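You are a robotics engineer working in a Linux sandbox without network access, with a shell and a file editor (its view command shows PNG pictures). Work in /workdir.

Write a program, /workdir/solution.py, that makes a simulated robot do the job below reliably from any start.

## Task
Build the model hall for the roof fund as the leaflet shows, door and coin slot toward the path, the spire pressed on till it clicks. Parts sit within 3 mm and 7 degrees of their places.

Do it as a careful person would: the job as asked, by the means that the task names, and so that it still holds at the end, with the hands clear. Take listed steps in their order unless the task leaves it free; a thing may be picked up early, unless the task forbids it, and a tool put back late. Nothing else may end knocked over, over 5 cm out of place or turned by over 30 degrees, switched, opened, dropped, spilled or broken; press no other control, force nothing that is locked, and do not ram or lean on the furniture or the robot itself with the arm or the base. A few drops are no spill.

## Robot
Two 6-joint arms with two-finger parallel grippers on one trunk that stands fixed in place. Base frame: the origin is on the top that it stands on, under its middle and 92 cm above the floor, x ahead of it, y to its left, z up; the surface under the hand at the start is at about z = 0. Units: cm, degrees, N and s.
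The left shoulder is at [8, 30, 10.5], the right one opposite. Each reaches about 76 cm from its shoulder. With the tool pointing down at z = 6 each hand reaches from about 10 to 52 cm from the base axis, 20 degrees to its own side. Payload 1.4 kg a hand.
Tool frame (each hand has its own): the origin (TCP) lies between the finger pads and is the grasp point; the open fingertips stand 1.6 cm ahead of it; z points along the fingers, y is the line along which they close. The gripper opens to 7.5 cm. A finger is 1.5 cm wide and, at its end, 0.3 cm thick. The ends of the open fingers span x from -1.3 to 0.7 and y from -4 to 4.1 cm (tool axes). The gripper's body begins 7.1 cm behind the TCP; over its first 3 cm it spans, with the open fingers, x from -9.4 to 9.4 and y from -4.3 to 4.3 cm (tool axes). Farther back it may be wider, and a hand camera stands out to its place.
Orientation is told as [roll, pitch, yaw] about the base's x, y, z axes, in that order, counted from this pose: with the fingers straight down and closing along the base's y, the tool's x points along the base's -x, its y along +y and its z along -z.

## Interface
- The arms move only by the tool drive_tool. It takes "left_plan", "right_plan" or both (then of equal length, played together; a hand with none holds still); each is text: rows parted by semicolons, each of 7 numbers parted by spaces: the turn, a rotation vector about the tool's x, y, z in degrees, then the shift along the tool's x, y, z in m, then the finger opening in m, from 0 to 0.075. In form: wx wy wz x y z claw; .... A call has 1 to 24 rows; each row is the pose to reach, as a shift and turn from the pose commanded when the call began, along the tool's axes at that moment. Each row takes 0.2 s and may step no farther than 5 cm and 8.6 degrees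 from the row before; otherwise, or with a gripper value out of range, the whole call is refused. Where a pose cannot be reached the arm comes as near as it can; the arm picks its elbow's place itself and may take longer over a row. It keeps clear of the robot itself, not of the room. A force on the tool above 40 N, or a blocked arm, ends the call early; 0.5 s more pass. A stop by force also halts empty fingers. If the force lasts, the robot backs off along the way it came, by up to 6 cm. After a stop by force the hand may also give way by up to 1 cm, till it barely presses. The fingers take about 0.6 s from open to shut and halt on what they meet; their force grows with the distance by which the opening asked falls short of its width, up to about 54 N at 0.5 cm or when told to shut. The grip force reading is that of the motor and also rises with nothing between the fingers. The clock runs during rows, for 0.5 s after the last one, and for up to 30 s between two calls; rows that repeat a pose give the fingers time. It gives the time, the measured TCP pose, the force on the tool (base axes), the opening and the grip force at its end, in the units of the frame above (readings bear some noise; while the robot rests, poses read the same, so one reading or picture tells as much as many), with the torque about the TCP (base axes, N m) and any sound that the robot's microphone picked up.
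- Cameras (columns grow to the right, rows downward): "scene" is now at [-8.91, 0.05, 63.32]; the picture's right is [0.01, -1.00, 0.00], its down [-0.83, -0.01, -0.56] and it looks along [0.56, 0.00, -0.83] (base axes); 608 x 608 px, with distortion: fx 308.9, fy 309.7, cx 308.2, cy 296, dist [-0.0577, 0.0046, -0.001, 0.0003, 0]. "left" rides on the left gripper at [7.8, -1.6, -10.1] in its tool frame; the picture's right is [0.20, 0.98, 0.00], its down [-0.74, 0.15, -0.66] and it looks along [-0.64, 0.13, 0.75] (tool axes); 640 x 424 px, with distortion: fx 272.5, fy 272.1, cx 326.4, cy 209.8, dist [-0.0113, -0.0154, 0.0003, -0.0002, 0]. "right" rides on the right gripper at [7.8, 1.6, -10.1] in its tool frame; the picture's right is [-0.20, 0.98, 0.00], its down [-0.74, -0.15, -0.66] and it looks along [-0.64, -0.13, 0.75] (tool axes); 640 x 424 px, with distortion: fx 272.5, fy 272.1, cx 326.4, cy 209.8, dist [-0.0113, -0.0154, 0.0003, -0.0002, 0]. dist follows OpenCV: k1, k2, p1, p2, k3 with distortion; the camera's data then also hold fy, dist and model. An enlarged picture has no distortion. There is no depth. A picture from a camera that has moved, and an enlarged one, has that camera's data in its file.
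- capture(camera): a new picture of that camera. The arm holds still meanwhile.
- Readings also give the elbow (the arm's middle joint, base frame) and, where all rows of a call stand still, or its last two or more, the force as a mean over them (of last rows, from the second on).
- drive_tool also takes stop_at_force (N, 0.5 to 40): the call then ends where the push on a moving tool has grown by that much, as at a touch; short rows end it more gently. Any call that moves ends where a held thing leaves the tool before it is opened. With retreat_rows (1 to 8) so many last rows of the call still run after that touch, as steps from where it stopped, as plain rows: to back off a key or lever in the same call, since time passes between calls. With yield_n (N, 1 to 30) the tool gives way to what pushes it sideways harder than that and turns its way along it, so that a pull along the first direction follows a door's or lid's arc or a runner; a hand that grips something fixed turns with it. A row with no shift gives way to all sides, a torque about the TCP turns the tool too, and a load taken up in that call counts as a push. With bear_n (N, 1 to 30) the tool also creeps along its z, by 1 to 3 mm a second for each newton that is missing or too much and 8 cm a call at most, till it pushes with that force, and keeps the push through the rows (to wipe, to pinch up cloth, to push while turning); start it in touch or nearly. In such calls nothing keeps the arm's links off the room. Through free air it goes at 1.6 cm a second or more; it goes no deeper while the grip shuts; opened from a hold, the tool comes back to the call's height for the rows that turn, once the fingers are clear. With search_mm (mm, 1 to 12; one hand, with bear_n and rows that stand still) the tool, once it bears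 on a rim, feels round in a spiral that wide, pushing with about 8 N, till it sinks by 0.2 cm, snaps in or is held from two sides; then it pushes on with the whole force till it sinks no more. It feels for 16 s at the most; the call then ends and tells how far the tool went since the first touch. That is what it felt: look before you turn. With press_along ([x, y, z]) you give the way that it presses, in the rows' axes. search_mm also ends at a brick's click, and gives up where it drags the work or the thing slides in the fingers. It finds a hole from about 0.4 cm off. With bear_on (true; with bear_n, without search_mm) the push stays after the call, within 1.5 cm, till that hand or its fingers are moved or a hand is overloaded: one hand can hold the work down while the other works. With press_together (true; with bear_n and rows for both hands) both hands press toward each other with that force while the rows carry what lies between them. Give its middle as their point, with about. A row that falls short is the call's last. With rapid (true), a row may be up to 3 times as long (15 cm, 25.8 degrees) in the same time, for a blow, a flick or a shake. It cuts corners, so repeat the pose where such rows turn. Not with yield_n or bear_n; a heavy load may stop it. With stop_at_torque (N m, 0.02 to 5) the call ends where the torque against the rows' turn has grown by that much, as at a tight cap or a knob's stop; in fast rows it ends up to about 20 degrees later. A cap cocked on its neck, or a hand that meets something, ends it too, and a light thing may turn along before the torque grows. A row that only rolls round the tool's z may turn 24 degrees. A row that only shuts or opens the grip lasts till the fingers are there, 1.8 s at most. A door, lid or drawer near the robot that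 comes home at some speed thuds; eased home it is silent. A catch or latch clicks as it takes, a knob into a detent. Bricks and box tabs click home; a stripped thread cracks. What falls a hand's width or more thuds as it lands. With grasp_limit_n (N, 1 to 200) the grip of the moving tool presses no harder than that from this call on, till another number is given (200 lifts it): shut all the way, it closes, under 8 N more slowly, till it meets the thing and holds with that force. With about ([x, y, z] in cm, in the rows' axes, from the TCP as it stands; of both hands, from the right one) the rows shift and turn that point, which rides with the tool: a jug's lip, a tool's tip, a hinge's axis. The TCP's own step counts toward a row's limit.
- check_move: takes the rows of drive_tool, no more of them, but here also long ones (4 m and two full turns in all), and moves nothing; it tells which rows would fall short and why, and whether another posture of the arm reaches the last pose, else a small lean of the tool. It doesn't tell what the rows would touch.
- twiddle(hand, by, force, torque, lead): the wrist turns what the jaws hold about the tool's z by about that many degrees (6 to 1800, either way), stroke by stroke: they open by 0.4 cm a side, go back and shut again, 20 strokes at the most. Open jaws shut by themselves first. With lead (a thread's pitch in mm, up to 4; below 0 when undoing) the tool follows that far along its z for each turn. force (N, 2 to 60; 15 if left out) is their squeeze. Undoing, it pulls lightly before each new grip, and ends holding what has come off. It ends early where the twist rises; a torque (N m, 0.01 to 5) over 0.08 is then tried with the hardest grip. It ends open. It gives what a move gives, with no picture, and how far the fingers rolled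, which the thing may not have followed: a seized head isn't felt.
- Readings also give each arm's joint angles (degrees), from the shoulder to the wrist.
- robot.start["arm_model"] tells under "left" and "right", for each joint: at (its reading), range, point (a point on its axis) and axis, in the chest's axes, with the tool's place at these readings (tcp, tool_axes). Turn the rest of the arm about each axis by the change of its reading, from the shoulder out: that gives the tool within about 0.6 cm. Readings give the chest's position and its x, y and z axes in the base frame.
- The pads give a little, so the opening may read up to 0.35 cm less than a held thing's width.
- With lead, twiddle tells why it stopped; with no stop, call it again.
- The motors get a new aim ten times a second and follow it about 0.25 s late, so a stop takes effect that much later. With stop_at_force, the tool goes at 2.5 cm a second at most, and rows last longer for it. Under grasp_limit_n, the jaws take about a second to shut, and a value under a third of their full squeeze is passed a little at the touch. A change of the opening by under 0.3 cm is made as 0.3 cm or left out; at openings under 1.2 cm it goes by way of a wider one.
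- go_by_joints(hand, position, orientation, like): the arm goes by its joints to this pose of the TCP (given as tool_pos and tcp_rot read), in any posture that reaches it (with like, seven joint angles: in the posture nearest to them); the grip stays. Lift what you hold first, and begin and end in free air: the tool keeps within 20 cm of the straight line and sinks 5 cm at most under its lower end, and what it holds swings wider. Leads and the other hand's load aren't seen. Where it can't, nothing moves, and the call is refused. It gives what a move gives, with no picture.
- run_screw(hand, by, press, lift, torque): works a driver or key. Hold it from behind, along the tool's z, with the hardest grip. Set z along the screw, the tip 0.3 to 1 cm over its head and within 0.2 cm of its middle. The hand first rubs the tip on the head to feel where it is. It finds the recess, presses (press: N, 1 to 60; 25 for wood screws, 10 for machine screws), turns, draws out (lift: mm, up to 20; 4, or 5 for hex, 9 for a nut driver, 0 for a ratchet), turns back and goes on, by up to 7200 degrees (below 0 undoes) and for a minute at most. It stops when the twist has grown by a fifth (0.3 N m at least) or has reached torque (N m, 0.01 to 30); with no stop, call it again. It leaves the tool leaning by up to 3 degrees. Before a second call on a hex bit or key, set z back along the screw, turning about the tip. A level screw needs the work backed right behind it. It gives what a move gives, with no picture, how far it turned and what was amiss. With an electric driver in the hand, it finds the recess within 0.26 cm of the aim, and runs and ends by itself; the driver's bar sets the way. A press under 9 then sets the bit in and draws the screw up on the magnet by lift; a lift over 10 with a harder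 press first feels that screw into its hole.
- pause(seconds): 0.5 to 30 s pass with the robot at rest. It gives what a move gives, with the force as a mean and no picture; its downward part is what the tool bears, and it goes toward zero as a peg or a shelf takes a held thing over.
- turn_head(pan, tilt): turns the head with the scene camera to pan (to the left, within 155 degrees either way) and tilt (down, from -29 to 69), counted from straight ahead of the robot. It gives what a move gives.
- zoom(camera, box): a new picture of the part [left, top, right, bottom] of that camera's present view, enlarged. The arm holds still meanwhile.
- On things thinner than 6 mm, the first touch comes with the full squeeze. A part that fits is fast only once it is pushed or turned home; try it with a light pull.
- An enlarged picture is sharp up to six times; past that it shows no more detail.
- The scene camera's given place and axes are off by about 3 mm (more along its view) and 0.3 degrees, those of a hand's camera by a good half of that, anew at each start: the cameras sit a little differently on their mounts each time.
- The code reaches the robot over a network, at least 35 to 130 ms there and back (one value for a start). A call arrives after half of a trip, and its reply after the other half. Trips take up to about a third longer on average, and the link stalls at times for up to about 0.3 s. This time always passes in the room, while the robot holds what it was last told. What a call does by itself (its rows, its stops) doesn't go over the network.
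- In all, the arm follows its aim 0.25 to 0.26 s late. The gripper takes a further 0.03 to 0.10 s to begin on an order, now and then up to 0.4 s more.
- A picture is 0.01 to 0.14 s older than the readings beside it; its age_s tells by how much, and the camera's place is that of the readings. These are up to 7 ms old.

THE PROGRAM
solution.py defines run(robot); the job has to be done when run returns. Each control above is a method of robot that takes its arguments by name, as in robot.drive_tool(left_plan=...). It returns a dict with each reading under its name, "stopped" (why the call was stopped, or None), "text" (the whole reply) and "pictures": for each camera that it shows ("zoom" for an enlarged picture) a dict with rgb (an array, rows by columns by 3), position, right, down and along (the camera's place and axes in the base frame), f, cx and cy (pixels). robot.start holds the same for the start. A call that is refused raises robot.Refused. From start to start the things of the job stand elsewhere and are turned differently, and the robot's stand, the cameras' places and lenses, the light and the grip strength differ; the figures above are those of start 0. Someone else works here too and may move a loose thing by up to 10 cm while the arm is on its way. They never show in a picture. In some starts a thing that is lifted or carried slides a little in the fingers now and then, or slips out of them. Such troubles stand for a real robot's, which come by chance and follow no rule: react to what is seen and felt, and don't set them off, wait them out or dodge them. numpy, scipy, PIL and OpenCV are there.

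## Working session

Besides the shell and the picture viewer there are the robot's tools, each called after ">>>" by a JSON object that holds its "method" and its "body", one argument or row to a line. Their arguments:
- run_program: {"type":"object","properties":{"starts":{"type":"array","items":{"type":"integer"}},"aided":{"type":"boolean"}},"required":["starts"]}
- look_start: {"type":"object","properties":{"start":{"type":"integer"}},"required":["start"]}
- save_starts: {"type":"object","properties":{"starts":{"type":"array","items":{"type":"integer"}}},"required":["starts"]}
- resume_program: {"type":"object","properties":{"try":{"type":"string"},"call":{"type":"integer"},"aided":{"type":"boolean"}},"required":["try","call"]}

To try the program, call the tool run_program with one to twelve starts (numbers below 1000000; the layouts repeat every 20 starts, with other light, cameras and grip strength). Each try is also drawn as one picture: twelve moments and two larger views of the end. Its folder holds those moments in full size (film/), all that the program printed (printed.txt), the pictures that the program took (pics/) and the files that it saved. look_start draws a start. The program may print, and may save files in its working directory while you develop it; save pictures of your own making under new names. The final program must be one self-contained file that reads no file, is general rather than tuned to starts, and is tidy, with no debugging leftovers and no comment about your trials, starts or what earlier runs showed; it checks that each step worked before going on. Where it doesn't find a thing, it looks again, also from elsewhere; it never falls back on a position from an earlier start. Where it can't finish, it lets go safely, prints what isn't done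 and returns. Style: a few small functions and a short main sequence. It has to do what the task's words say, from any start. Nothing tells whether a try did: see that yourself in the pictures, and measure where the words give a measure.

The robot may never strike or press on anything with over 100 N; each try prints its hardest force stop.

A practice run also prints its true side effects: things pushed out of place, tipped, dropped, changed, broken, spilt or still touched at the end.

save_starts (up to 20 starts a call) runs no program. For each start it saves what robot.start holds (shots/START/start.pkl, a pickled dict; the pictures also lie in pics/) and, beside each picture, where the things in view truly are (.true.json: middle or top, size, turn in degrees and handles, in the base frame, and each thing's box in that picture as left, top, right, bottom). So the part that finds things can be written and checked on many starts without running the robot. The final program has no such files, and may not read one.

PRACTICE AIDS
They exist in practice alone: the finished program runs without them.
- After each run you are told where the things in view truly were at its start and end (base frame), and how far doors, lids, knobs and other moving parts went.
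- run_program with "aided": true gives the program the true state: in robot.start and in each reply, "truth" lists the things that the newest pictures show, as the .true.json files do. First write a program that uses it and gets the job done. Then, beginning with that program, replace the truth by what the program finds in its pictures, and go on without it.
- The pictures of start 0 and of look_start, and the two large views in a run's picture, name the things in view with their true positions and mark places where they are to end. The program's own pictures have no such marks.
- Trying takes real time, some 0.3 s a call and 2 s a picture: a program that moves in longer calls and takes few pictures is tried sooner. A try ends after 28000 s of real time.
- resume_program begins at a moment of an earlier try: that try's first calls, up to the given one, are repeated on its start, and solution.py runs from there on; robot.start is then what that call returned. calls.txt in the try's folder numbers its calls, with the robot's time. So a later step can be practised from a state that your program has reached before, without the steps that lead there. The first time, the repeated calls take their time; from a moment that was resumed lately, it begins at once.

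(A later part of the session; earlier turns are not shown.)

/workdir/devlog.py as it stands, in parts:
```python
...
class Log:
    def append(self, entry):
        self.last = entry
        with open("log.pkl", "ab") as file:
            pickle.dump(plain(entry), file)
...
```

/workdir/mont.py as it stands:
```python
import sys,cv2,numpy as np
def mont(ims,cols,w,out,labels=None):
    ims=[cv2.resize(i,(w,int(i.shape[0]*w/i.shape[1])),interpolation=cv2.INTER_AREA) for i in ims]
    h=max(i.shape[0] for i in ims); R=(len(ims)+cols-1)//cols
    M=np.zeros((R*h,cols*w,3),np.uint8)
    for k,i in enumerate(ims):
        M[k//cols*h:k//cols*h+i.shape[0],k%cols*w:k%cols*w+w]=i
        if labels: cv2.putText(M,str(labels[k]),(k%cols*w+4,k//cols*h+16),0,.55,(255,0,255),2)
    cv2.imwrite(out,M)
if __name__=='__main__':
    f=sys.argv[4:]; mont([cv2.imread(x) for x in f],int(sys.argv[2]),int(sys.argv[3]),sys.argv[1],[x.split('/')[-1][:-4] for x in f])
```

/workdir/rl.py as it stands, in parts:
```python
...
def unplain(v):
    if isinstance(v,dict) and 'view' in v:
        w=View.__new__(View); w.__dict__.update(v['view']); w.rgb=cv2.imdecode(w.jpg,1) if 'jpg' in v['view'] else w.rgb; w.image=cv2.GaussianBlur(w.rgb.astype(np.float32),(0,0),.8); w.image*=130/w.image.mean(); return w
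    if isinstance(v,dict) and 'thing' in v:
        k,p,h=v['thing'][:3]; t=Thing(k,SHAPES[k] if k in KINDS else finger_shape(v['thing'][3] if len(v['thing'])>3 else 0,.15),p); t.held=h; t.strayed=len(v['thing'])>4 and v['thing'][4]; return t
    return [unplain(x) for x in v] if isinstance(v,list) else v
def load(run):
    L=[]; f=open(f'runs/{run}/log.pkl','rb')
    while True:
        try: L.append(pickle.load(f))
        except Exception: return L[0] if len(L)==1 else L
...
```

```bash
cd /workdir && cat src/f_find.py src/g_site.py
```

```text
# ---------------------------------------------------------------- finding parts in the head camera

# hue (degrees), its tolerance, and the ranges of saturation and of brightness against the table's white
COLOURS = {"lawn": (110, 25, (0.25, 1), (0.3, 2)), "leaf": (125, 35, (0.2, 1), (0.08, 0.6)),
           "teal": (172, 20, (0.25, 1), (0.15, 2)), "red": (2, 12, (0.42, 1), (0.2, 2)),
           "orange": (17, 8, (0.58, 1), (0.3, 2)), "yellow": (48, 9, (0.6, 1), (0.45, 2)),
           "slate": (222, 40, (0.06, 0.5), (0.18, 0.7)), "white": (0, 180, (0, 0.22), (0.6, 3)),
           "grey": (0, 180, (0, 0.22), (0.3, 0.95)), "blue": (218, 20, (0.3, 1), (0.12, 2)),
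           "wood": (33, 10, (0.3, 0.68), (0.5, 2))}


def table_white(view):
    pixels = view.rgb.reshape(-1, 3).astype(float)
    low, high = pixels.min(1), pixels.max(1)
    return np.median(pixels[(low > 0.7 * high) & (high > np.percentile(high, 60)) & (high < 250)], axis=0)


def colour_mask(view, white, names):
    """The pixels that have one of the named colours."""
    balanced = cv2.GaussianBlur(view.rgb / white, (0, 0), 0.8).astype(np.float32)
    hue, saturation, value = np.moveaxis(cv2.cvtColor(balanced, cv2.COLOR_RGB2HSV), 2, 0)
    mask = np.zeros(hue.shape, bool)
    for middle, tolerance, (pale, full), (dark, bright) in (COLOURS[name] for name in names.split()):
        mask |= ((np.abs((hue - middle + 180) % 360 - 180) <= tolerance) & (saturation >= pale) & (saturation <= full)
                 & (value >= dark) & (value <= bright))
    return mask.astype(np.float32)


def outline_mask(view, point_sets):
    mask = np.zeros(view.size[::-1], np.uint8)
    for points in point_sets:
        cv2.fillConvexPoly(mask, cv2.convexHull(np.round(view.project(points)).astype(np.int32)), 1)
    return mask


def silhouette(view, thing):
    return outline_mask(view, [apply(thing.pose, corners) for corners in thing.shape.corners
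                               if corners[:, 2].max() > thing.shape.sunk])


def on_plane(view, pixel, z):
    ray = view.ray(pixel)
    return view.pose[:3, 3] + ray * (z - view.pose[2, 3]) / ray[2]


def colour_spots(mask, size, count):
    """The pixels about which most of a patch of that size has the colour, and least of its surroundings."""
    blur = lambda width: cv2.blur(cv2.blur(mask, (int(width) | 1,) * 2), (int(width) | 1,) * 2)
    density, spots = blur(0.6 * size) - 0.7 * blur(2.4 * size), []
    while len(spots) < count and density.max() > 0.1:
        row, column = np.unravel_index(density.argmax(), density.shape)
        spots.append(np.array([column, row], float))
        cv2.circle(density, (int(column), int(row)), int(size * 0.6), 0, -1)
    return spots


def shift_onto_edges(view, maps, thing, size):
    """Moves a standing thing, of that size in pixels, to where its edges show best nearby, and gives their score."""
    points, directions = edge_points(view, [thing], [], spacing=max(3, size / 12))
    if len(points) <= 12:
        return -1.0
    middle = thing.outline.mean(0)
    shift, score = best_shift(view, maps, points, directions, int(size * 0.35) + 4)
    thing.pose = frame(on_plane(view, view.project(middle) + shift, middle[2]) - middle) @ thing.pose
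    return score


def candidates(view, maps, colour, kind, ground, others, count):
    """Standing poses of that kind of part that the view supports, as (score, thing), the best first."""
    extent = np.ptp(SHAPES[kind].outline, axis=0)
    scale = view.f / norm(on_plane(view, view.size / 2, ground) - view.pose[:3, 3])
    size, results = scale * np.sqrt(extent[1] * max(extent[0], 0.7 * extent[2])), []
    for spot in colour_spots(colour, size, count):
        x, y, _ = on_plane(view, spot, ground + 0.6 * extent[2])
        yaws = np.arange(0, KINDS[kind].period, 600 / max(extent[1] * scale, 40))
        guesses = [Thing(kind, SHAPES[kind], upright(x, y, ground, yaw)) for yaw in yaws]
        for thing in sorted(guesses, key=lambda guess: -shift_onto_edges(view, maps, guess, size))[:4]:
            shift_onto_edges(view, maps, thing, size)
            thing.pose = fit([view], [thing], others, thing.pose, KINDS[kind].standing, (4, 2))[0] @ thing.pose
            filled = colour[silhouette(view, thing) > 0].sum() / (silhouette(view, thing).sum() + 1)
            results.append((agreement([view], [thing], others) * min(1, filled / 0.5), thing))
    return sorted(results, key=lambda result: -result[0])


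def board_outline(view, white, plate):
    """The corners of the wooden board that the plate lies on."""
    lawn = cv2.dilate(silhouette(view, plate), np.ones((7, 7), np.uint8))
    wood = cv2.morphologyEx(colour_mask(view, white, "wood").astype(np.uint8), cv2.MORPH_OPEN, np.ones((3, 3), np.uint8))
    labels = cv2.connectedComponents(wood | lawn)[1]
    pixels = np.argwhere(labels == np.median(labels[lawn > 0]))[:, ::-1]
    rim = [on_plane(view, pixel, plate.pose[2, 3])[:2] for pixel in cv2.convexHull(pixels.astype(np.int32))[:, 0]]
    return cv2.boxPoints(cv2.minAreaRect(np.float32(rim))).astype(float)


def stitch(tiles):
    """One picture from enlarged ones that share their camera."""
    f = min(tile["f"] for tile in tiles)
    spans = np.array([(np.array([[0, 0], tile["rgb"].shape[1::-1]]) - (tile["cx"], tile["cy"])) * f / tile["f"] for tile in tiles])
    centre, size = -spans.min((0, 1)), np.ptp(spans, axis=(0, 1)).astype(int)
    rgb = np.zeros((size[1], size[0], 3), np.uint8)
    for tile, span in zip(tiles, spans):
        scale = f / tile["f"]
        matrix = np.c_[scale * np.eye(2), span[0] + centre + (scale - 1) / 2]
        cv2.warpAffine(np.ascontiguousarray(tile["rgb"]), matrix, tuple(map(int, size)), rgb, cv2.INTER_LINEAR, cv2.BORDER_TRANSPARENT)
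    return dict(tiles[0], rgb=rgb, f=f, cx=centre[0], cy=centre[1])


def front_shows(view, part):
    """For the door wall and the sign: 1 if the front is turned to the camera and shows its door or print,
    -1 if it is so turned and bare, else 0."""
    if part.pose[:3, 0] @ unit(part.pose[:3, 3] - view.pose[:3, 3]) < 0.1:
        return 0
    half, low, high = (1.5, 3.7, 4.9) if part.kind == "sign" else (0.9, 2.2, 4.2)
    face = apply(part.pose, [(-0.45, y, z) for y in np.linspace(-half, half, 30) for z in np.linspace(low, high, 8)])
    red, _, blue = read_pixels(view.image, view.project(face)).T
    return np.sign(red.std() / red.mean() - 0.08 if part.kind == "sign" else np.median(blue - red))


def find_parts(view, white, board, ground, kinds, known):
    """Finds one standing part for each of the kinds, among things that are known already."""
    maps, found = edge_maps(view, 1.5), []
    free = outline_mask(view, [level(board, ground) + level(0.9 * board + 0.1 * board.mean(0), ground + 4)])
    for thing in known:
        free &= 1 - silhouette(view, thing)
    for kind in kinds:
        colour = colour_mask(view, white, KINDS[kind].colour) * free
        results = candidates(view, maps, colour, kind, ground, known + found, 6)
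        if kind in ("door wall", "sign"):
            results += [(0.99 * score, copy_of(part, part.pose @ upright(0, 0, 0, 180))) for score, part in results]
            results.sort(key=lambda result: -result[0] * (1 + front_shows(view, result[1]) / 2))
        LOG.append(("find", kind, [(s, t.pose) for s, t in results[:5]])) #dev
        if results and results[0][0] > 0.45:
            found.append(results[0][1])
            free &= 1 - cv2.dilate(silhouette(view, found[-1]), np.ones((5, 5), np.uint8))
    return found


# ---------------------------------------------------------------- the work place

IN_FINGERS = np.array([0.3, 0.1, 0.3, 0.8 * DEG, 4 * DEG, 0.4 * DEG])


def hand_points(arm, opening):
    """Points on the fingers, the gripper's body, the wrist and the camera, in the tool's frame."""
    points = []
    for z in np.linspace(1.7, -6.8, 18):
        far, near, thick = (np.interp(z, FINGER[:, 0], column) for column in FINGER.T[1:])
        points += [(x, side * (opening / 2 + y), z) for x in np.linspace(far, near, 6) for side in (-1, 1) for y in (0, thick)]
    points += itertools.product(np.linspace(-9.3, 1.8, 8), np.linspace(-5.5, 5.5, 9), (-6.8, -10))
    points += [point for z in (-13, -16, -20) for point in level(circle(-3.5, 0, 4.5, 12), z)]
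    points += [arm.mount[:3, 3] + corner for corner in itertools.product((-1.4, 0, 1.4), repeat=3)]
    return np.vstack([points, np.linspace(arm.mount[:3, 3], (3, 0, -13), 6)])


def trust_depth(motion, part, eye):
    """The motion, with no more of it along the line of sight than goes with a slide that shows across it."""
    middle = part.outline.mean(0)
    ray, shift = unit(middle - eye), apply(motion, middle) - middle
    slide = norm(np.cross(shift, ray)) + 2 * norm(offset(np.eye(4), motion)[3:])
    allowed = 0.06 + 2 * max(slide - 0.2, 0)
    return frame(ray * (np.clip(shift @ ray, -allowed, allowed) - shift @ ray)) @ motion


class Site:
    """The arms, the board, and every part as it was last seen."""

    def __init__(self, robot):
        self.robot, self.arms = robot, [Arm(robot, side) for side in ("left", "right")]
        self.arms[0].other, self.arms[1].other = self.arms[::-1]
        self.plate, self.loose, self.built = None, [], []
        self.board, self.ground, self.failed = None, 0.0, []

    @property
    def standing(self):
        return [thing for thing in self.built + self.loose if not thing.held]

    @property
    def on_top(self):
        """The roof and what is built on it."""
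        return [thing for thing in self.built if thing.kind in ("roof", "chimney", "tower", "spire")]

    def gaps(self, points, things):
        """How far the points are from each thing, from the board, from what is round it and from the leaflet."""
        gaps = []
        for thing in things:
            local = apply(inv(thing.pose), points)
            gaps.append(min((local @ planes[:, :3].T + planes[:, 3]).max(1).min() for planes in thing.shape.solids))
        outward = unit(self.board + np.roll(self.board, 1, axis=0) - 2 * self.board.mean(0))
        beyond = points[:, :2] @ outward.T - (self.board * outward).sum(1)
        height, (near, *sides, far) = points[:, 2] - self.ground, outward[:, 0].argsort()
        return np.array(gaps + [height.min(), np.maximum(2 - beyond[:, sides].max(1), height - 9).min(),
                                (0.5 * height - 0.87 * beyond[:, far]).min()])

    def headroom(self, arm, points, joints, gap, floor=0.0):
        """The lift of the shoulder from which on the points of the hand keep this gap from everything and stay above the floor."""
        for lift in np.arange(40, -1, -2) * DEG:
            lifted = apply(arm.forward(joints - SHOULDER * lift)[0], points)
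            near = [thing for thing in self.standing if thing.outline[:, 2].max() > lifted[:, 2].min() - gap]
            if lifted[:, 2].min() < self.ground + floor or self.gaps(lifted, near).min() < gap:
                return lift + 2 * DEG
        return 0.0

    def swing(self, arm, joints, opening=None, short=0.0):
        """Takes the hand over everything to these joint angles; its shoulder stops short, the more where room is scarce."""
        points, start = hand_points(arm, max(arm.width, opening or 0)), arm.joints
        if arm.part:
            points = np.vstack([points, apply(arm.hold, arm.part.shape.outline)])
        arm.error = np.zeros(6)
        lifts = np.array([self.headroom(arm, points, one, 2.5, 8) for one in np.linspace(start, joints, 15)])
        lifts = np.max([np.r_[lifts[1:], 0], lifts, np.r_[0, lifts[:-1]]], axis=0)
        path = list(np.linspace(start, joints, 15) - np.outer(lifts + PLAY[1], SHOULDER))
        end = joints - SAG - SHOULDER * max(short, self.headroom(arm, points, joints, 1.1))
        arm.drive([path[0]] * 2)
        arm.drive(path[1:] + [path[-1], end, end], opening)

    def approach(self, arm, goal, opening=None):
        """Swings to a pose a little above and behind the goal."""
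        for back in (2, 0):
            joints = arm.posture(frame(goal[:3, 2] * (-back, -back, 0)) @ goal)
            if joints is not None and arm.margin(joints) > 0:
                return self.swing(arm, joints, opening, 4 * DEG)
        raise Trouble("a pose is out of reach")

    def park(self, arm):
        if norm(arm.joints - PARKED) > 10 * DEG:
            self.swing(arm, PARKED)
            arm.anchor(PARKED)

    def marks(self):
        return [thing for thing in self.standing if not thing.strayed]

    def locate(self, arm, view):
        """Tells from a picture of the hand camera where the hand truly is; False if the picture is not as it should be.
        A loose part that is missing where it stood is marked, and no longer gone by."""
        for _ in range(2):
            guess, arm.error = arm.pose, np.zeros(6)
            view.pose, others = arm.pose @ arm.mount, self.in_view(arm)
            motion, found = register(view, self.marks(), others, arm.pose[:3, 3], arm.doubt(), arm.pose @ inv(guess))
            arm.believe(inv(motion) @ arm.pose)
            view.pose, others = arm.pose @ arm.mount, self.in_view(arm)
            LOG.append(("located", found, offset(np.eye(4), inv(arm.pose) @ motion @ arm.pose), np.sqrt(np.diag(arm.doubt())))) #dev
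            gone = [part for part in self.loose if 0.4 < found < 0.85 and part in self.marks()
                    and len(edge_points(view, [part], others)[0]) > 25 and agreement([view], [part], others) < 0.25]
            if len(gone) != 1:
                break
            gone[0].strayed = True
            LOG.append(("strayed " + gone[0].kind, found)) #dev
        self.found = found #dev
        if found > 0.7:
            arm.learn(arm.pose, certainty(view, self.marks(), others, arm.pose[:3, 3]))
        elif found < 0.55:
            arm.error = np.zeros(6)
        return found >= 0.55 or len(edge_points(view, self.marks(), others)[0]) < 40

    def look(self, arm, about=None, marks=None, needed=True):
        """Pictures of the hand camera, which also tell where the hand truly is: a wide one, and one enlarged about some points."""
        wide = View(self.robot.capture(camera=arm.side)["pictures"][arm.side])
        views, located = [wide], self.locate(arm, wide)
        found = self.found #dev
        wide.pose = arm.pose @ arm.mount
        if about is not None and located:
            pixels = np.clip(wide.project(about), 0, wide.size)
            half = wide.size / 2 * np.clip(((np.ptp(pixels, axis=0) + 24) / wide.size).max(), 0.25, 0.8)
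            middle = np.clip((pixels.min(0) + pixels.max(0)) / 2, half, wide.size - half)
            box = [int(value) for value in np.r_[middle - half, middle + half]]
            views.append(View(self.robot.zoom(camera=arm.side, box=box)["pictures"]["zoom"]))
            views[1].pose = wide.pose
            motion, found = fit(views, marks or self.marks(), self.in_view(arm), frame(arm.pose[:3, 3]), arm.doubt(), (4, 2),
                                expected=arm.pose @ inv(arm.forward(arm.joints)[0]))
            if found > 0.5:
                arm.believe(inv(motion) @ arm.pose)
        for view in views:
            view.pose = arm.pose @ arm.mount
            LOG.append(("look", arm.side, view, [copy_of(t, t.pose) for t in self.in_view(arm)], found, arm.joints, arm.error, arm.pose)) #dev
        if needed and not located:
            raise Trouble("the hand camera does not show what it should")
        return views

    def look_down(self, arm, shift, roll):
        """A view of the hand camera from a place that lies so far from the plate, or None if the arm can't get there."""
        place = self.plate.pose[:3, 3] + shift
        heading = np.arctan2(*(place - arm.pivots[0])[1::-1]) / DEG
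        joints = arm.posture(frame(place, tool_turn(heading, 16) @ rot((0, 0, roll * DEG))))
        if joints is None or arm.margin(joints) < 2:
            return None
        self.swing(arm, joints)
        return self.look(arm, needed=False)[0]

    def calibrate(self, arm):
        """Looks at the board from some places and turned in some ways, to learn how the arm's readings are off."""
        toward = unit((self.plate.pose[:3, 3] - arm.pivots[0]) * (1, 1, 0))
        across = np.cross((0, 0, 1), toward)
        for ahead, aside, roll in ((-7, 0, 0), (-3, 8, 60), (-12, -6, -60), (6, 0, 100)):
            self.look_down(arm, ahead * toward + aside * across + (0, 0, 16), roll)
        self.park(arm)
        if not arm.sightings:
            raise Trouble(f"the {arm.side} hand camera does not show the board")

    def in_view(self, arm):
        """All that the hand camera may show, with the hand and what it holds at their present places."""
        hand = Thing("hand", finger_shape(arm.width, 0.15), arm.pose)
        hand.held = True
        if arm.part:
            arm.part.pose = arm.load
        return self.built + self.loose + [hand]

    def refit(self, arm, views, thing, spread, reaches=(8, 4, 2), guesses=(np.eye(4),)):
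        """Moves a standing thing to where the views show it; gives the share of its edges that were found."""
        results = [fit(views, [thing], self.in_view(arm), thing.pose, spread, reaches, guess) for guess in guesses]
        motion, found = max(results, key=lambda result: result[1])
        LOG.append(("refit", thing.kind, motion @ thing.pose, found, offset(thing.pose, motion @ thing.pose))) #dev
        if found > 0.45 * KINDS[thing.kind].contrast:
            thing.pose = motion @ thing.pose
        return found

    def check_hold(self, arm, views):
        """Sees how the part lies in the fingers, which keep it square but may let it slide."""
        others, tool = [thing for thing in self.in_view(arm) if thing is not arm.part], arm.pose
        first = copy_of(arm.part, tool @ arm.first_hold)
        refine = lambda guess: fit(views, [first], others, tool, IN_FINGERS, (4, 3, 2), guess)
        motion, found = refine(arm.load @ inv(first.pose))
        if found < 0.8:
            results = [refine(guess) for guess in slide_guesses(views[0], first, others, tool)]
            motion, found = max(results + [(motion, found + 0.03)], key=lambda result: result[1])
        LOG.append(("refit", "held " + first.kind, motion @ first.pose, found, offset(np.eye(4), inv(tool) @ motion @ tool))) #dev
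        if found < 0.45 * KINDS[first.kind].contrast ** 0.5:
            raise Trouble(f"the {first.kind} is not seen in the fingers")
        arm.hold = inv(tool) @ trust_depth(motion, first, views[0].pose[:3, 3]) @ first.pose

    def enlarged(self, wide):
        """An enlarged head camera view of the whole board."""
        pixels = wide.project(level(self.board, self.ground) + level(self.board, self.ground + 6))
        low, high = np.clip(pixels.min(0), 0, None), np.minimum(pixels.max(0), wide.size)
        side = int(max(high[1] - low[1], (high[0] - low[0]) / 3) + 8)
        corners = np.clip([(x, (low[1] + high[1] - side) / 2) for x in np.linspace(low[0], high[0] - side, 3)], 0, wide.size - side)
        return View(stitch([self.robot.zoom(camera="scene", box=[x, y, x + side, y + side])["pictures"]["zoom"]
                            for x, y in corners.astype(int).tolist()]))

    def find_plate(self):
        """Finds the base plate and the board that it lies on, turning the head till they show."""
        for pan, tilt in ((0, 55), (25, 55), (-25, 55), (0, 40), (0, 68)):
            self.robot.turn_head(pan=pan, tilt=tilt)
            wide = View(self.robot.capture(camera="scene")["pictures"]["scene"])
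            white = table_white(wide)
            results = candidates(wide, edge_maps(wide, 1.3), colour_mask(wide, white, "lawn"), "plate", 2.0, [], 3)
            if results and results[0][0] > 0.5:
                self.plate = plate = results[0][1]
                self.board = board_outline(wide, white, plate)
                spread = [1, 1, 1, 1e-4, 1e-4, 5 * DEG]
                plate.pose = fit([self.enlarged(wide)], [plate], [], plate.pose, spread, (10, 5, 2))[0] @ plate.pose
                self.built, self.ground = [plate], plate.pose[2, 3]
                return
        raise Trouble("the base plate was not found")

    def survey(self):
        """A head camera view of the board, with the arms out of the way, and the table's white."""
        for arm in self.arms:
            self.park(arm)
        wide = View(self.robot.capture(camera="scene")["pictures"]["scene"])
        view = self.enlarged(wide)
        shift = fit([view], [self.plate], self.built, self.plate.pose, [0.2, 0.2, 1e-3, 1e-4, 1e-4, DEG], (6, 3, 2))[0]
        view.pose = inv(shift) @ view.pose
        LOG.append(("plate shift", offset(self.plate.pose, shift @ self.plate.pose))) #dev
        return view, table_white(wide)


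# ---------------------------------------------------------------- choosing the hand and the grasp

def grasp_frame(turn, lean, pad):
    axes = tool_turn(turn, lean)
    return frame(pad - 0.7 * axes[:, 2], axes)


def clear_height(part, grasp):
    """How far the hand has to rise to get its fingertips off the part."""
    return part.shape.outline[:, 2].max() - apply(grasp, (0, 0, 1.7))[2] + 0.6


def stance_cost(site, arm, part, place, grasp, rise, opening):
    """How awkward it is to hold the part at this place and rise from it; infinite where it can't be done."""
    pose, others = place @ grasp, [thing for thing in site.standing if thing is not part]
    postures = [arm.posture(raised(pose, height)) for height in (0, rise)]
    margin = min(-1 if joints is None else min(arm.margin(joints), joints[2] / DEG - 28) for joints in postures)
    camera = (pose @ arm.mount)[:3, 3]
    if margin < 4 or norm((camera - arm.pivots[1])[:2]) < 9:
        return np.inf
    hand = hand_points(arm, opening)
    fingers, body = (np.vstack([apply(raised(pose, height), points) for height in np.linspace(0, rise, 4)])
                     for points in (hand[hand[:, 2] > -6.7], hand[hand[:, 2] <= -6.7]))
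    gaps = np.minimum(site.gaps(fingers, others), site.gaps(body, others) - 0.8)
    if gaps.min() < 0.05:
        return np.inf
    unseen = hidden(apply(raised(place, 1), part.shape.outline), (raised(pose, 1) @ arm.mount)[:3, 3], others).mean()
    return np.exp(-gaps / 0.6).sum() + 2 / margin + 4 * unseen + norm(pose[:2, 3] - arm.pivots[0, :2]) / 60


def best_plan(site, parts, seats, entry):
    """The best way to take one of the parts to one of the seats: (cost, part, arm, grasp, width, seat's number), or None."""
    picks, best, least = [], None, np.inf
    for part, arm, lean in itertools.product(parts, site.arms, range(-24, 49, 4)):
        for turn, width, pad in KINDS[part.kind].grips:
            grasp = grasp_frame(turn, lean, pad)
            doubt = sum(np.exp(-norm(offset(tried, grasp)[3:]) / (10 * DEG))
                        for kind, hand, tried in site.failed if (kind, hand) == (part.kind, arm))
            picks.append((((lean - 12) / 25) ** 2 + doubt, part, arm, grasp, width))
    for cost, part, arm, grasp, width in sorted(picks, key=lambda pick: pick[0]):
        rise = clear_height(part, grasp)
        if cost + 1.2 > least:
            break
        cost += stance_cost(site, arm, part, part.pose, grasp, max(rise, part.shape.sunk + 1), width + 1.6)
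        for number, seat in enumerate(seats):
            if cost + 0.6 < least:
                total = cost + stance_cost(site, arm, part, seat, grasp, max(rise, entry + 1), width + 1)
                if total < least:
                    best, least = (total, part, arm, grasp, width, number), total
    LOG.append(("plan", least, best and (best[1].kind, best[2].side) + best[3:])) #dev
    return best
```

```bash
cd /workdir && cat src/h_work.py src/i_place.py src/j_main.py; cat devlog.py devrun.py mk.sh
```

```text
# ---------------------------------------------------------------- picking

KIT = ["roof", "long wall", "door wall"] + ["short wall"] * 2 + ["post"] * 4 + ["tower", "step", "chimney", "spire", "tree", "sign"]
SEATED = np.array([0.04, 0.04, 0.5, DEG, DEG, 3 * DEG])
ON_SEAT = np.array([0.2, 0.2, 0.01, 0.2 * DEG, 0.2 * DEG, 1.5 * DEG])
BUILT_IN = np.array([0.03, 0.03, 0.01, 0.2 * DEG, 0.2 * DEG, 1 * DEG])


def take_stock(site):
    """Sees by the head camera how the roof sits within its play, and finds the parts that are not built in yet."""
    view, white = site.survey()
    if site.on_top:
        motion, found = fit([view], site.on_top, site.standing, site.on_top[0].pose, ON_SEAT, (5, 3, 2))
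        LOG.append(("roof", found, offset(site.plate.pose @ upright(HOUSE_X, 0, 7.8), motion @ site.on_top[0].pose), offset(site.on_top[0].pose, motion @ site.on_top[0].pose))) #dev
        for thing in site.on_top if found > 0.6 else []:
            thing.pose = motion @ thing.pose
    site.loose = [part for part in site.loose if not part.strayed
                  and agreement([view], [part], site.standing) > 0.55 * KINDS[part.kind].contrast]
    kinds = list(KIT)
    for thing in site.standing[1:]:
        kinds.remove(thing.kind)
    site.loose += find_parts(view, white, site.board, site.ground, kinds, site.standing)
    LOG.append(("survey", view, [copy_of(t, t.pose) for t in site.standing])) #dev


def search(site, kind):
    """Looks for a part with the hand cameras, from both sides of the plate and in several directions."""
    for arm, (ahead, roll) in itertools.product(site.arms, ((-3, 0), (8, 70), (8, -70))):
        site.park(arm.other)
        view = site.look_down(arm, (ahead, np.sign(arm.pivots[0, 1]) * 20, 16), roll)
        if view:
            site.loose += find_parts(view, table_white(view), site.board, site.ground, [kind], site.in_view(arm))
        if any(part.kind == kind for part in site.loose):
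            return
    raise Trouble(f"no {kind} was found")


def spot(site, arm, part, close=False):
    """Sees where the part stands; if it doesn't show well at once, from some first guesses round about."""
    views, spread = site.look(arm, part.outline if close else None), KINDS[part.kind].standing * (1, 1, 1, 1, 1, 0.2)
    found = site.refit(arm, views, part, spread, (5, 3, 2))
    if found < 0.7:
        guesses = [frame(shift) for shift in level([(0, 0)] + circle(0, 0, 0.3, 6) + circle(0, 0, 0.8, 8), 0)]
        found = site.refit(arm, views, part, spread, (5, 3, 2), guesses)
    part.strayed = found < 0.55
    if part.strayed:
        raise Trouble(f"the {part.kind} is not where it was")


def pick(site, arm, part, grasp, width):
    rise = clear_height(part, grasp)
    site.approach(arm, raised(part.pose @ grasp, rise), min(width + 1.6, 7.5))
    spot(site, arm, part)
    arm.glide(raised(part.pose @ grasp, rise), pace=0.8)
    spot(site, arm, part, close=True)
    arm.glide(raised(part.pose @ grasp, 0.1), pace=0.5)
    for _ in range(3):
        spot(site, arm, part)
        miss = offset(np.eye(4), inv(arm.pose) @ part.pose @ grasp)
        LOG.append(("grasp miss", miss)) #dev
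        if norm(miss[:3] / (0.25, 0.15, 0.25)) < 1:
            break
        arm.settle(arm.reach(arm.over(part.pose @ grasp, 0.6)))
        arm.dip(arm.pose[2, 3] - (part.pose @ grasp)[2, 3])
    arm.grip(0)
    if not width - 0.45 < arm.width < width + 0.45:
        raise Trouble(f"the fingers did not close on the {part.kind}")
    arm.hold = arm.first_hold = twist(miss * (1, 0, 1, 0, 1, 0), np.zeros(3)) @ inv(grasp)
    arm.part, part.held, arm.clicked = part, True, False
    arm.rise(part.shape.sunk + 1)


# ---------------------------------------------------------------- placing

class Seat:
    """A place for a kind of part on a built one; depth is the way from the first touch to home."""

    def __init__(self, kind, base, place, depth, yaw=0):
        self.kind, self.base, self.place, self.depth, self.yaw = kind, base, place, depth, yaw
        self.in_grooves = kind.endswith("wall") and depth > 3

    def turned(self, angle):
        return Seat(self.kind, self.base, self.place, self.depth, self.yaw + angle)

    def alike(self):
        return [self.turned(angle) for angle in range(0, 360, max(KINDS[self.kind].period, 30))]

    def nominal(self, site):
        return next(thing for thing in site.built if thing.kind == self.base).pose @ upright(*self.place, self.yaw)

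    def mates(self, site):
        """The built parts that guide this one, but for the plate."""
        if self.in_grooves:
            posts = [thing for thing in site.built if thing.kind == "post"]
            return sorted(posts, key=lambda post: norm(post.pose[:2, 3] - self.nominal(site)[:2, 3]))[:2]
        return [thing for thing in site.built[1:] if thing.kind == self.base]

    def marks(self, site):
        """The built parts to go by: those on the roof for a seat up there, else those below it."""
        if self.kind == "roof":
            return site.marks()
        return [thing for thing in site.built if (thing in site.on_top) == (self.base != "plate")]

    def pose(self, site):
        pose = self.nominal(site)
        if self.in_grooves:
            one, other = (apply(inv(pose) @ post.pose, (0, 0, 8)) for post in self.mates(site))
            pose = pose @ upright(*(one + other)[:2] / 2, 0, -(one[0] - other[0]) / (one[1] - other[1]) / DEG)
        return pose


def present_seat(site, part):
    """The place where a loose part stands, as a seat to put it back in."""
    pose = inv(site.plate.pose) @ part.pose
    return Seat(part.kind, "plate", pose[:3, 3], part.shape.sunk, np.arctan2(pose[1, 0], pose[0, 0]) / DEG)


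def sight(site, arm, seat, close=False):
    """Looks at the held part and its seat; gives the part's pose at the mouth of the seat."""
    mouth, corners = raised(seat.pose(site), seat.depth), arm.part.shape.outline
    about = np.vstack([apply(arm.load, corners), apply(raised(mouth, -0.6), corners)])
    views = site.look(arm, about if close else None, seat.marks(site))
    for mate in seat.mates(site) if close else []:
        site.refit(arm, views, mate, BUILT_IN, (3, 2))
    site.check_hold(arm, views)
    return raised(seat.pose(site), seat.depth)


def side_miss(arm, mouth):
    """How far the held part's foot would miss the mouth if the shoulder lowered it."""
    turn = (mouth[2, 3] - arm.load[2, 3]) / arm.forward(arm.joints)[1][2, 1]
    there = arm.forward(arm.joints + arm.error + SHOULDER * turn)[0] @ arm.hold
    corners = arm.part.shape.outline
    foot = corners[corners[:, 2] < 0.01] * (KINDS[arm.part.kind].period > 1)
    LOG.append(("miss", offset(there, mouth), arm.load[2, 3] - mouth[2, 3])) #dev
    return norm((apply(there, foot) - apply(mouth, foot))[:, :2], axis=1).max()


def line_up(site, arm, seat, bias):
    """Brings the held part over the mouth of its seat, so that the shoulder alone can put it in."""
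    for _ in range(5):
        mouth = bias @ sight(site, arm, seat, close=True)
        height, miss = arm.load[2, 3] - mouth[2, 3], side_miss(arm, mouth)
        if miss < 0.07 and height < 1.5:
            break
        if miss > 0.4 or not 0.35 < height < 1.5:
            arm.settle(arm.reach(arm.over(mouth @ inv(arm.hold), 1.0)))
        for _ in range(3):
            if side_miss(arm, mouth) > 0.045:
                arm.settle(arm.trim(mouth), WRIST)
    return mouth


def enter(site, arm, seat):
    """Gets the held part's foot into its seat. A picture tells least about the way along the line of sight,
    so that is where it tries next if the foot stalls on the rim."""
    way, ray, side = min(seat.depth, 0.6), unit((arm.load - arm.pose @ arm.mount)[:3, 3] * (1, 1, 0)), 0
    for bias in (0, 0.13, -0.13, 0.26, -0.26):
        mouth = line_up(site, arm, seat, frame(ray * bias * side))
        arm.dip(arm.load[2, 3] - mouth[2, 3] + way)
        for force in (5, 8, 11):
            if mouth[2, 3] - arm.load[2, 3] < 0.7 * way:
                arm.push(force)
                LOG.append(("pushed", force, mouth[2, 3] - arm.load[2, 3], arm.force)) #dev
        arm.relax()
        mouth = sight(site, arm, seat, close=True)
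        sunk = mouth[2, 3] - arm.load[2, 3]
        LOG.append(("entered", offset(mouth, arm.load))) #dev
        if sunk > 0.7 * way - 0.1:
            return
        side = side or np.sign(sunk - 0.05)
        arm.dip(-0.9)
    raise Trouble(f"the {seat.kind} did not go into its place")


def lower(site, arm, seat):
    """Slides the held part home, with a tremor where it sticks."""
    height, stuck = arm.load[2, 3] - seat.pose(site)[2, 3], 0
    while height > 0.08 and stuck < (4 if height > 0.3 else 2 if height > 0.15 else 1):
        if stuck:
            arm.push(2 + 2 * stuck)
            arm.relax()
        else:
            arm.glide(raised(seat.pose(site), max(height - 2.2, -0.2)) @ inv(arm.hold), pace=0.2)
        site.look(arm, needed=False)
        LOG.append(("lowered", offset(seat.pose(site), arm.load), stuck)) #dev
        before, height = height, arm.load[2, 3] - seat.pose(site)[2, 3]
        stuck = stuck + 1 if height > before - 0.1 else 0
    if height > 0.6:
        raise Trouble(f"the {seat.kind} sticks on its way in")


def press(arm):
    """Presses the held part down, harder and harder, till it clicks."""
    for force in (6, 10, 13, 16, 19, 22, 24, 26, 28, 30, 30):
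        if not arm.clicked:
            arm.push(force)
            LOG.append(("pressed", arm.clicked, force, arm.force)) #dev
    arm.relax()
    if not arm.clicked:
        raise Trouble(f"the {arm.part.kind} did not click")


def release(arm, width):
    """Opens the fingers and lifts them clear of the part."""
    part, grasp = arm.part, inv(arm.hold)
    arm.relax()
    part.pose = arm.load
    arm.part, part.held, arm.sag = None, False, SAG.copy()
    arm.grip(width + 1)
    arm.rise(clear_height(part, grasp))


def shows_seated(site, view, part, seat):
    """Whether a head camera view shows the part in its seat."""
    motion, found = fit([view], [part], site.standing, part.pose, ON_SEAT, (6, 3, 2))
    miss = offset(seat.pose(site), motion @ part.pose)
    LOG.append(("placed (head) " + seat.kind, found, miss)) #dev
    return found > 0.6 * KINDS[part.kind].contrast and norm(miss[:3]) < 0.25


def check_seated(site, arm, part, seat):
    """Sees whether the part has come to rest in its seat: by the hand camera and, if that leaves doubt, by the head camera."""
    views, seen_at = site.look(arm, part.outline, seat.marks(site), needed=False), part.pose
    if seat.depth:
        part.pose = seat.pose(site)
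    shows = site.refit(arm, views, part, SEATED if seat.depth else KINDS[part.kind].standing) > 0.55
    miss, seen_at = offset(seat.nominal(site), part.pose), part.pose if shows else seen_at
    LOG.append(("placed " + seat.kind, LOG.last[3], miss)) #dev
    if shows and not seat.depth:
        return
    part.pose = seat.pose(site)
    if arm.clicked or shows and norm(miss[:3]) < 0.25 and norm(miss[3:5]) < 2.5 * DEG:
        site.refit(arm, views, part, BUILT_IN, (5, 3, 2))
    elif not shows_seated(site, site.survey()[0], part, seat):
        part.pose = seen_at
        raise Trouble(f"the {seat.kind} does not sit in its place")


def place(site, arm, seat, width):
    part = arm.part
    site.check_hold(arm, site.look(arm, needed=False))
    site.approach(arm, raised(seat.pose(site), seat.depth + 1) @ inv(arm.hold))
    mouth = sight(site, arm, seat)
    if arm.load[2, 3] > mouth[2, 3] + 4.5:
        arm.glide(frame(arm.pose[:3, 2] * (-1, -1, 0)) @ raised(mouth, 3) @ inv(arm.hold), pace=0.6)
        mouth = sight(site, arm, seat)
    arm.glide(arm.over(mouth @ inv(arm.hold), 1.0), pace=0.5)
    if seat.depth:
        enter(site, arm, seat)
    lower(site, arm, seat)
    if seat.base == "tower":
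        press(arm)
    arm.clicked &= seat.base == "tower"
    release(arm, width)
    check_seated(site, arm, part, seat)


def withdraw(site, arm, seat):
    """Takes the held part back out of a seat that it may be in."""
    arm.relax()
    height = seat.pose(site)[2, 3] + seat.depth + 1.5 - arm.load[2, 3]
    arm.rise(np.clip(height, 0.5, seat.depth + 1.5))


def set_down(site, arm, seat, width):
    """Lowers the held part onto a seat as well as it is known to lie in the fingers, and lets go."""
    goal = seat.pose(site) @ inv(arm.hold)
    site.approach(arm, raised(goal, seat.depth + 1))
    site.look(arm, needed=False)
    arm.glide(raised(goal, seat.depth + 1))
    site.look(arm, needed=False)
    arm.glide(goal, pace=0.2)
    release(arm, width)


def lower_to_rest(site, arm):
    """Lowers the held part straight down till it bears on something."""
    with contextlib.suppress(Trouble):
        for _ in range(25):
            if site.gaps(apply(arm.load, arm.part.shape.outline), site.standing).min() < 0.2:
                break
            arm.dip(0.8)


# ---------------------------------------------------------------- the leaflet's steps

FRONT, BACK = HOUSE_X - POST_X, HOUSE_X + POST_X
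LEAFLET = [Seat("post", "plate", (x, y, 0.6), 1.4, yaw) for x, y, yaw in
           ((BACK, -POST_Y, 180), (BACK, POST_Y, -90), (FRONT, -POST_Y, 90), (FRONT, POST_Y, 0))] + [
    Seat("short wall", "plate", (HOUSE_X, POST_Y, 2), 6.6, 90),
    Seat("short wall", "plate", (HOUSE_X, -POST_Y, 2), 6.6, 90),
    Seat("long wall", "plate", (BACK, 0, 2), 6.6),
    Seat("door wall", "plate", (FRONT, 0, 2), 6.6),
    Seat("step", "plate", (-3.05, 0, 1.5), 0.5),
    Seat("roof", "plate", (HOUSE_X, 0, 7.8), 0.8),
    Seat("chimney", "roof", (2.6, -5.2, 4.2), 1.0),
    Seat("tower", "roof", (0, 0, 5.39), 1.0),
    Seat("spire", "tower", (0, 0, 3.8), 1.0),
    Seat("tree", "plate", (-5.6, 6.6, 0.5), 1.5),
    Seat("sign", "plate", (-5.6, -6.6, 0.5), 1.5)]


def plan_for(site, parts, seats):
    plan = best_plan(site, parts, [seat.pose(site) for seat in seats], seats[0].depth)
    return plan and plan[:-1] + (seats[plan[-1]],)


def detour(site, parts, seat):
    """A plan that sets a post or the step down where it can be taken anew for its seat, or None."""
    rest = Seat("step", "plate", (-6.2, 0, 2), 0) if seat.kind == "step" else seat
    plans = []
    for angle in (0, 90, -90) if seat.kind in ("post", "step") else ():
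        first = plan_for(site, parts, [rest.turned(angle)])
        if first:
            part, pose = first[1], first[1].pose
            part.pose = first[-1].pose(site)
            second = plan_for(site, [part], seat.alike())
            part.pose = pose
            if second:
                plans.append((first[0] + second[0], first))
    return min(plans, key=lambda plan: plan[0])[1] if plans else None


def transfer(site, plan):
    """Takes a part to its seat. If it won't go in at three tries, it is put back."""
    _, part, arm, grasp, width, seat = plan
    site.park(arm.other)
    site.failed.append((part.kind, arm, grasp))
    pick(site, arm, part, grasp, width)
    origin = present_seat(site, part)
    left = seat if seat.in_grooves and norm(part.pose[:2, 3] - seat.pose(site)[:2, 3]) < 1 else None
    for attempt, goal in [(place, seat)] * 3 + [(place, origin)] * 2 + [(set_down, origin)] * 2:
        try:
            if left:
                withdraw(site, arm, left)
            attempt(site, arm, goal, width)
            break
        except Trouble as trouble:
            LOG.append(("trouble", "held: " + str(trouble))) #dev
            if not arm.still_holds():
                raise
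            print("Trying anew:", trouble)
            left = goal
    if goal is origin:
        raise Trouble(f"the {part.kind} was put back")
    site.failed.pop()
    return part


def fit_in(site, seat):
    if not any(part.kind == seat.kind for part in site.loose):
        search(site, seat.kind)
    parts = [part for part in site.loose if part.kind == seat.kind]
    plan = plan_for(site, parts, seat.alike())
    if plan is None:
        first = detour(site, parts, seat)
        plan = first and plan_for(site, [transfer(site, first)], seat.alike())
    if plan is None:
        raise Trouble(f"no way was found to bring the {seat.kind} to its place")
    part = transfer(site, plan)
    site.loose.remove(part)
    site.built.append(part)
    return part


def clear_hands(site):
    """Lets go, with a held part lowered till it rests, and gets the hands up from the work."""
    for arm in site.arms:
        if arm.still_holds():
            lower_to_rest(site, arm)
            release(arm, arm.width)
        elif norm(arm.joints - PARKED) > 10 * DEG:
            arm.grip(min(max(arm.opening, arm.width + 1), 7.5))
            arm.rise(2)


def build(site, seat, afresh):
    """Builds one part in. After a mishap it clears the hands, looks at the board anew and tries again."""
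    for _ in range(6):
        try:
            if afresh or any(part.strayed for part in site.loose):
                clear_hands(site)
                take_stock(site)
            return fit_in(site, seat)
        except Trouble as trouble:
            print("Trying anew:", trouble)
            LOG.append(("trouble", str(trouble))) #dev
            afresh = True
    raise Trouble(f"the {seat.kind} could not be built in")


def begin(site):
    for arm in site.arms:
        for joints in (arm.joints - SHOULDER * 20 * DEG, PARKED):
            if not arm.anchor(joints):
                arm.drive([joints])
    site.find_plate()
    take_stock(site)
    for arm in site.arms:
        site.calibrate(arm)


def inspect(site):
    """A last look at the hall; tells what is not in its place."""
    take_stock(site) #dev
    view = site.survey()[0]
    amiss = [part.kind for part, seat in zip(site.built[1:], LEAFLET)
             if len(edge_points(view, [part], site.built)[0]) > 60 and not shows_seated(site, view, part, seat)]
    print("Not seen in its place: " + ", ".join(amiss) if amiss else "The hall is built.")


def run(robot):
    site = Site(robot)
    try:
        begin(site)
        for before, seat in zip(LEAFLET[:1] + LEAFLET, LEAFLET):
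            LOG.append(("step", LEAFLET.index(seat), max(a.reply["t"] for a in site.arms), time.process_time())) #dev
            if LEAFLET.index(seat) not in PARTS.get(robot.start["head pan, tilt"][0], range(15)): continue #dev
            build(site, seat, afresh=seat.base != before.base)
        inspect(site)
    except Trouble as trouble:
        missing = [seat.kind for seat in LEAFLET[len(site.built[1:]):]]
        print(f"Given up: {trouble}. Not built in: {', '.join(missing) or 'nothing'}.")
        with contextlib.suppress(Trouble):
            clear_hands(site)


import pickle, time, traceback
def plain(v):
    if isinstance(v, View):
        d = {k: x for k, x in v.__dict__.items() if k not in ("image", "rgb")}
        return {"view": dict(d, jpg=cv2.imencode(".jpg", v.rgb, [cv2.IMWRITE_JPEG_QUALITY, 97, cv2.IMWRITE_JPEG_SAMPLING_FACTOR, cv2.IMWRITE_JPEG_SAMPLING_FACTOR_444])[1])}
    if isinstance(v, Thing):
        return {"thing": (v.kind, v.pose, v.held, 2 * np.abs(v.shape.corners[0][:, 1]).min() + 0.3, v.strayed)}
    return [plain(x) for x in v] if isinstance(v, (list, tuple)) else v
class Log:
    def append(self, entry):
        self.last = entry
        with open("log.pkl", "ab") as file:
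            pickle.dump(plain(entry), file)
LOG = Log()

_run = run
def run(robot):
    try:
        _run(robot)
    except Exception:
        print(traceback.format_exc()[-300:])
        LOG.append(("trouble", traceback.format_exc()))
#!/bin/bash
cd /workdir; (cat src/[a-z]_*.py devlog.py devrun.py; echo "PARTS = ${1:-dict()}") > solution.py; python3 -c "import ast;ast.parse(open('solution.py').read())"; python3 -m pyflakes solution.py 2>/dev/null | head
```

```bash
cd /workdir && cat rl.py dev.py exp8.py tplan.py ed.py; ls runs | tail -12; ls runs/017_start0
```

```text
from dev import *
def unplain(v):
    if isinstance(v,dict) and 'view' in v:
        w=View.__new__(View); w.__dict__.update(v['view']); w.rgb=cv2.imdecode(w.jpg,1) if 'jpg' in v['view'] else w.rgb; w.image=cv2.GaussianBlur(w.rgb.astype(np.float32),(0,0),.8); w.image*=130/w.image.mean(); return w
    if isinstance(v,dict) and 'thing' in v:
        k,p,h=v['thing'][:3]; t=Thing(k,SHAPES[k] if k in KINDS else finger_shape(v['thing'][3] if len(v['thing'])>3 else 0,.15),p); t.held=h; t.strayed=len(v['thing'])>4 and v['thing'][4]; return t
    return [unplain(x) for x in v] if isinstance(v,list) else v
def load(run):
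    L=[]; f=open(f'runs/{run}/log.pkl','rb')
    while True:
        try: L.append(pickle.load(f))
        except Exception: return L[0] if len(L)==1 else L
def show(L,a=0,b=None):
    for i,e in list(enumerate(L))[a:b]:
        k=e[0]
        if k=='drive': print(i,'drive',e[1][0],len(e[2]),'q',(e[3]/DEG).round(1),'q-c',((e[3]-e[2][-1])/DEG).round(2),'w',e[4],'F',e[5],e[6] or '')
        elif k=='look': print(i,'look f=%d found %.2f'%(e[2]['view']['f'],e[4]),'err',(e[6]/DEG).round(2))
        elif k=='refit': print(i,'  refit',e[1],'%.2f'%e[3],fmt(e[4]))
        elif k=='plan': print(i,'PLAN',round(e[1],2),e[2] and (e[2][:2],'lean %.0f'%(np.arcsin(-e[2][2][2,0])/DEG)))
        elif k in('find','survey','show','print'): pass
        else: print(i,k,*[fmt(x) if isinstance(x,np.ndarray) and x.shape==(6,) else np.round(x,3) if not isinstance(x,str) else x for x in e[1:]])
def ov(L,i,z=1):
    e=unplain(L[i]); v,T=(e[2],e[3]) if e[0]=='look' else (e[1],e[2])
    return overlay(v,[t for t in T if t.kind!='hand'],T,z)
def sheet(L,idx,cols=3,w=640,raw=False,out='pics/m.png'): mont([unplain(L[i][2]).rgb[...,::-1].copy() if raw else ov(L,i) for i in idx],cols,w,out,idx)
if __name__=='__main__': show(load(sys.argv[1]),*map(int,sys.argv[2:]))
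def sheet2(L,idx,cols=2,w=900):
    """overlay with the refits that follow each look"""
    ims=[]
    for i in idx:
        while L[i][0]!='look': i-=1
        e=unplain(L[i]); v,T=e[2],e[3]; j=i+1
        while L[j][0] in('refit','look') and not(L[j][0]=='look' and j>i+1):
            if L[j][0]=='refit':
                p=min([t for t in T if t.kind==L[j][1].replace('held ','')],key=lambda t:norm(t.pose[:3,3]-L[j][2][:3,3])); p.pose=L[j][2]
            j+=1
        ims.append(overlay(v,[t for t in T if t.kind!='hand'],T,w/640))
    mont(ims,cols,w,'pics/m.png',idx)
import glob,pickle,sys,json,time
exec(''.join(open(f).read() for f in sorted(glob.glob('/workdir/src/[a-z]_*.py'))))
from mont import mont
LOG=[]
np.set_printoptions(precision=3,suppress=True,linewidth=200)
def overlay(view,things,others=(),z=1,solids=()):
    im=cv2.resize(view.rgb[...,::-1],None,fx=z,fy=z,interpolation=cv2.INTER_CUBIC)
    P,D=edge_points(view,things,others,spacing=5/z)
    for u in view.project(P): cv2.circle(im,tuple(np.round(((u+.5)*z-.5)*16).astype(int)),12,(255,0,255),-1,cv2.LINE_AA,4)
    for t in solids:
        for c in t.shape.corners:
            u=(view.project(apply(t.pose,c))+.5)*z-.5
            cv2.polylines(im,[cv2.convexHull(np.clip(u,-3000,3000).astype(np.int32))],True,(0,255,255),1,cv2.LINE_AA)
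    return im
def read_pose(r,h): return frame(r[h+'_tool_pos'],Rotation.from_euler('xyz',r[h+'_tcp_rot'],degrees=True).as_matrix()@np.diag([-1.,1,-1]))
def fmt(d): return np.r_[d[:3],d[3:]/DEG].round(2)

def run(robot):
    site = Site(robot)
    rng = np.random.default_rng(int(robot.start["pictures"]["scene"]["rgb"].sum()))
    begin(site)
    last = View(robot.capture(camera="scene")["pictures"]["scene"])
    LOG.append(("wide", "none", last))
    for kind in ["post", rng.choice(["short wall", "long wall", "door wall"]), "step", "chimney", "tower", "spire", "sign", "tree"]:
        try:
            parts = [p for p in site.loose if p.kind == kind]
            part = parts[rng.integers(len(parts))]
            _, part, arm, grasp, width, seat = plan_for(site, [part], [present_seat(site, part)])
            pick(site, arm, part, grasp, width)
            h = rng.uniform(1.5, 7)
            up = arm.command - SHOULDER * h / -arm.forward(arm.joints)[1][2, 1]
            arm.drive([up])
            site.loose.remove(part); arm.part = None
            with contextlib.suppress(Trouble):
                arm.drive([up - SHOULDER * 8 * DEG], width + 1.5)
        except Exception as e:
            LOG.append(("trouble", kind + str(e)))
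            continue
        site.park(arm)
        wide = View(robot.capture(camera="scene")["pictures"]["scene"])
        mask = (norm(wide.image - last.image, axis=2) > 25) * colour_mask(wide, table_white(wide), KINDS[kind].colour)
        mask = mask * outline_mask(wide, [level(1.4 * site.board - 0.4 * site.board.mean(0), 2)])
        spots = colour_spots(mask.astype(np.float32), 14, 1) or [wide.project(part.pose[:3, 3])]
        x, y = np.clip(spots[0] - 50, 0, 507).astype(int).tolist()
        LOG.append(("wide", kind, wide, View(robot.zoom(camera="scene", box=[x, y, x + 100, y + 100])["pictures"]["zoom"]), h, [copy_of(t, t.pose) for t in site.standing], site.board))
        last = wide
    LOG.append(("survey", site.survey()[0], [copy_of(t, t.pose) for t in site.standing]))
from dev import *
def layout(off):
    class R: start=pickle.load(open('shots/0/start.pkl','rb'))
    S=Site(R); S.ground=2; S.board=np.array([[19.2,36.6],[19.2,-25.9],[53,-25.9],[53,36.6]])+off
    mk=lambda k,x,y:Thing(k,SHAPES[k],upright(x+off[0],y+off[1],2))
    S.plate=mk('plate',29.3,5.2); S.built=[S.plate]
    S.loose=[mk(*a) for a in [('post',23.8,-9.8),('post',23.8,-15.3),('post',29.3,-9.8),('post',29.3,-15.3),('door wall',23.8,25.2),('long wall',29.8,25.2),('short wall',35.8,21.2),('short wall',35.8,30.7),('roof',44.3,-15.3),('tower',45.8,31.2),('chimney',45.8,19.2),('step',45.8,11.2),('sign',23.8,-21.8),('tree',30.3,-21.8),('spire',45.8,25.2)]]
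    return S
def fake(S,plan):
    c,p,a,g,w,seat=plan; ang=lambda P:(np.arctan2(-P[0,1],P[1,1])/DEG).round(); P=seat.pose(S)
    print('   %-10s %.2f %s lean %.0f yaw %.0f->%.0f'%(p.kind,c,a.side,np.arcsin(-g[2,0])/DEG,ang(p.pose@g),ang(P@g)),(a.posture(p.pose@g)/DEG).round()[3:],(a.posture(P@g)/DEG).round()[3:],'%.1fs'%(time.time()-t))
    p.pose=P; return p
if __name__=='__main__':
  import dev
  dev.transfer=fake
  for off in eval(sys.argv[1]):
    S=layout(np.array(off)); print(off)
    for seat in LEAFLET[slice(*map(int,sys.argv[2:] or [15]))]:
        t=time.time(); fit_in(S,seat)
def sub(f,a,b):
    f='/workdir/src/'+f if f[1]=='_' else f
    s=open(f).read(); assert s.count(a)==1,(f,a,s.count(a)); open(f,'w').write(s.replace(a,b))
def between(f,a,b,new):
    f='/workdir/src/'+f if f[1]=='_' else f
    s=open(f).read(); i=s.index(a); j=s.index(b,i) if b else len(s); open(f,'w').write(s[:i]+new+s[j:])
016_start44
016_start45
016_start49
016_start51
017_start0
017_start1
017_start11
017_start2
017_start4
017_start6
017_start7
017_start9
calls.txt
film
film.png
log.pkl
pics
printed.txt
solution.py
```

```bash
cd /workdir && cat > t13.py <<'E'
from rl import *
D=[]
for s in (0,1,2,4,6,7,9,11):
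    L=load(f'017_start{s}'); W=[e for e in L if e[0]=='wide']
    for a,b in zip(W,W[1:]): D.append((s,a[2],b))
    print(s,[e[1] for e in W],[e[1] for e in L if e[0]=='trouble'])
pickle.dump(D,open('drops.pkl','wb'))
for n,kinds in enumerate((('post','short wall','long wall','door wall','sign'),('chimney','tower','tree'),('step','spire'))):
    idx=[i for i,d in enumerate(D) if d[2][1] in kinds]
    mont([unplain(D[i][2][3]).rgb[...,::-1].copy() for i in idx],6,300,f'pics/d{n}.png',[f'{i} s{D[i][0]}' for i in idx])
E
python3 t13.py
```

```text
0 ['none', 'post', np.str_('door wall'), 'step', 'chimney', 'tower', 'spire', 'sign', 'tree'] []
1 ['none', 'post', np.str_('door wall'), 'chimney', 'tower', 'spire', 'sign', 'tree'] ['stepthe step is not where it was']
2 ['none', 'post', np.str_('long wall'), 'step', 'chimney', 'tower', 'spire', 'sign', 'tree'] []
4 ['none', 'post', np.str_('door wall'), 'step', 'chimney', 'tower', 'spire', 'sign', 'tree'] []
6 ['none', 'post', np.str_('long wall'), 'step', 'chimney', 'tower', 'sign', 'tree'] ['spirethe spire is not where it was']
7 ['none', 'post', np.str_('door wall'), 'step', 'chimney', 'tower', 'spire', 'sign', 'tree'] []
9 ['none', 'post', np.str_('long wall'), 'step', 'chimney', 'tower', 'spire', 'sign', 'tree'] []
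11 ['none', 'post', np.str_('short wall'), 'step', 'chimney', 'tower', 'spire', 'sign', 'tree'] []
```

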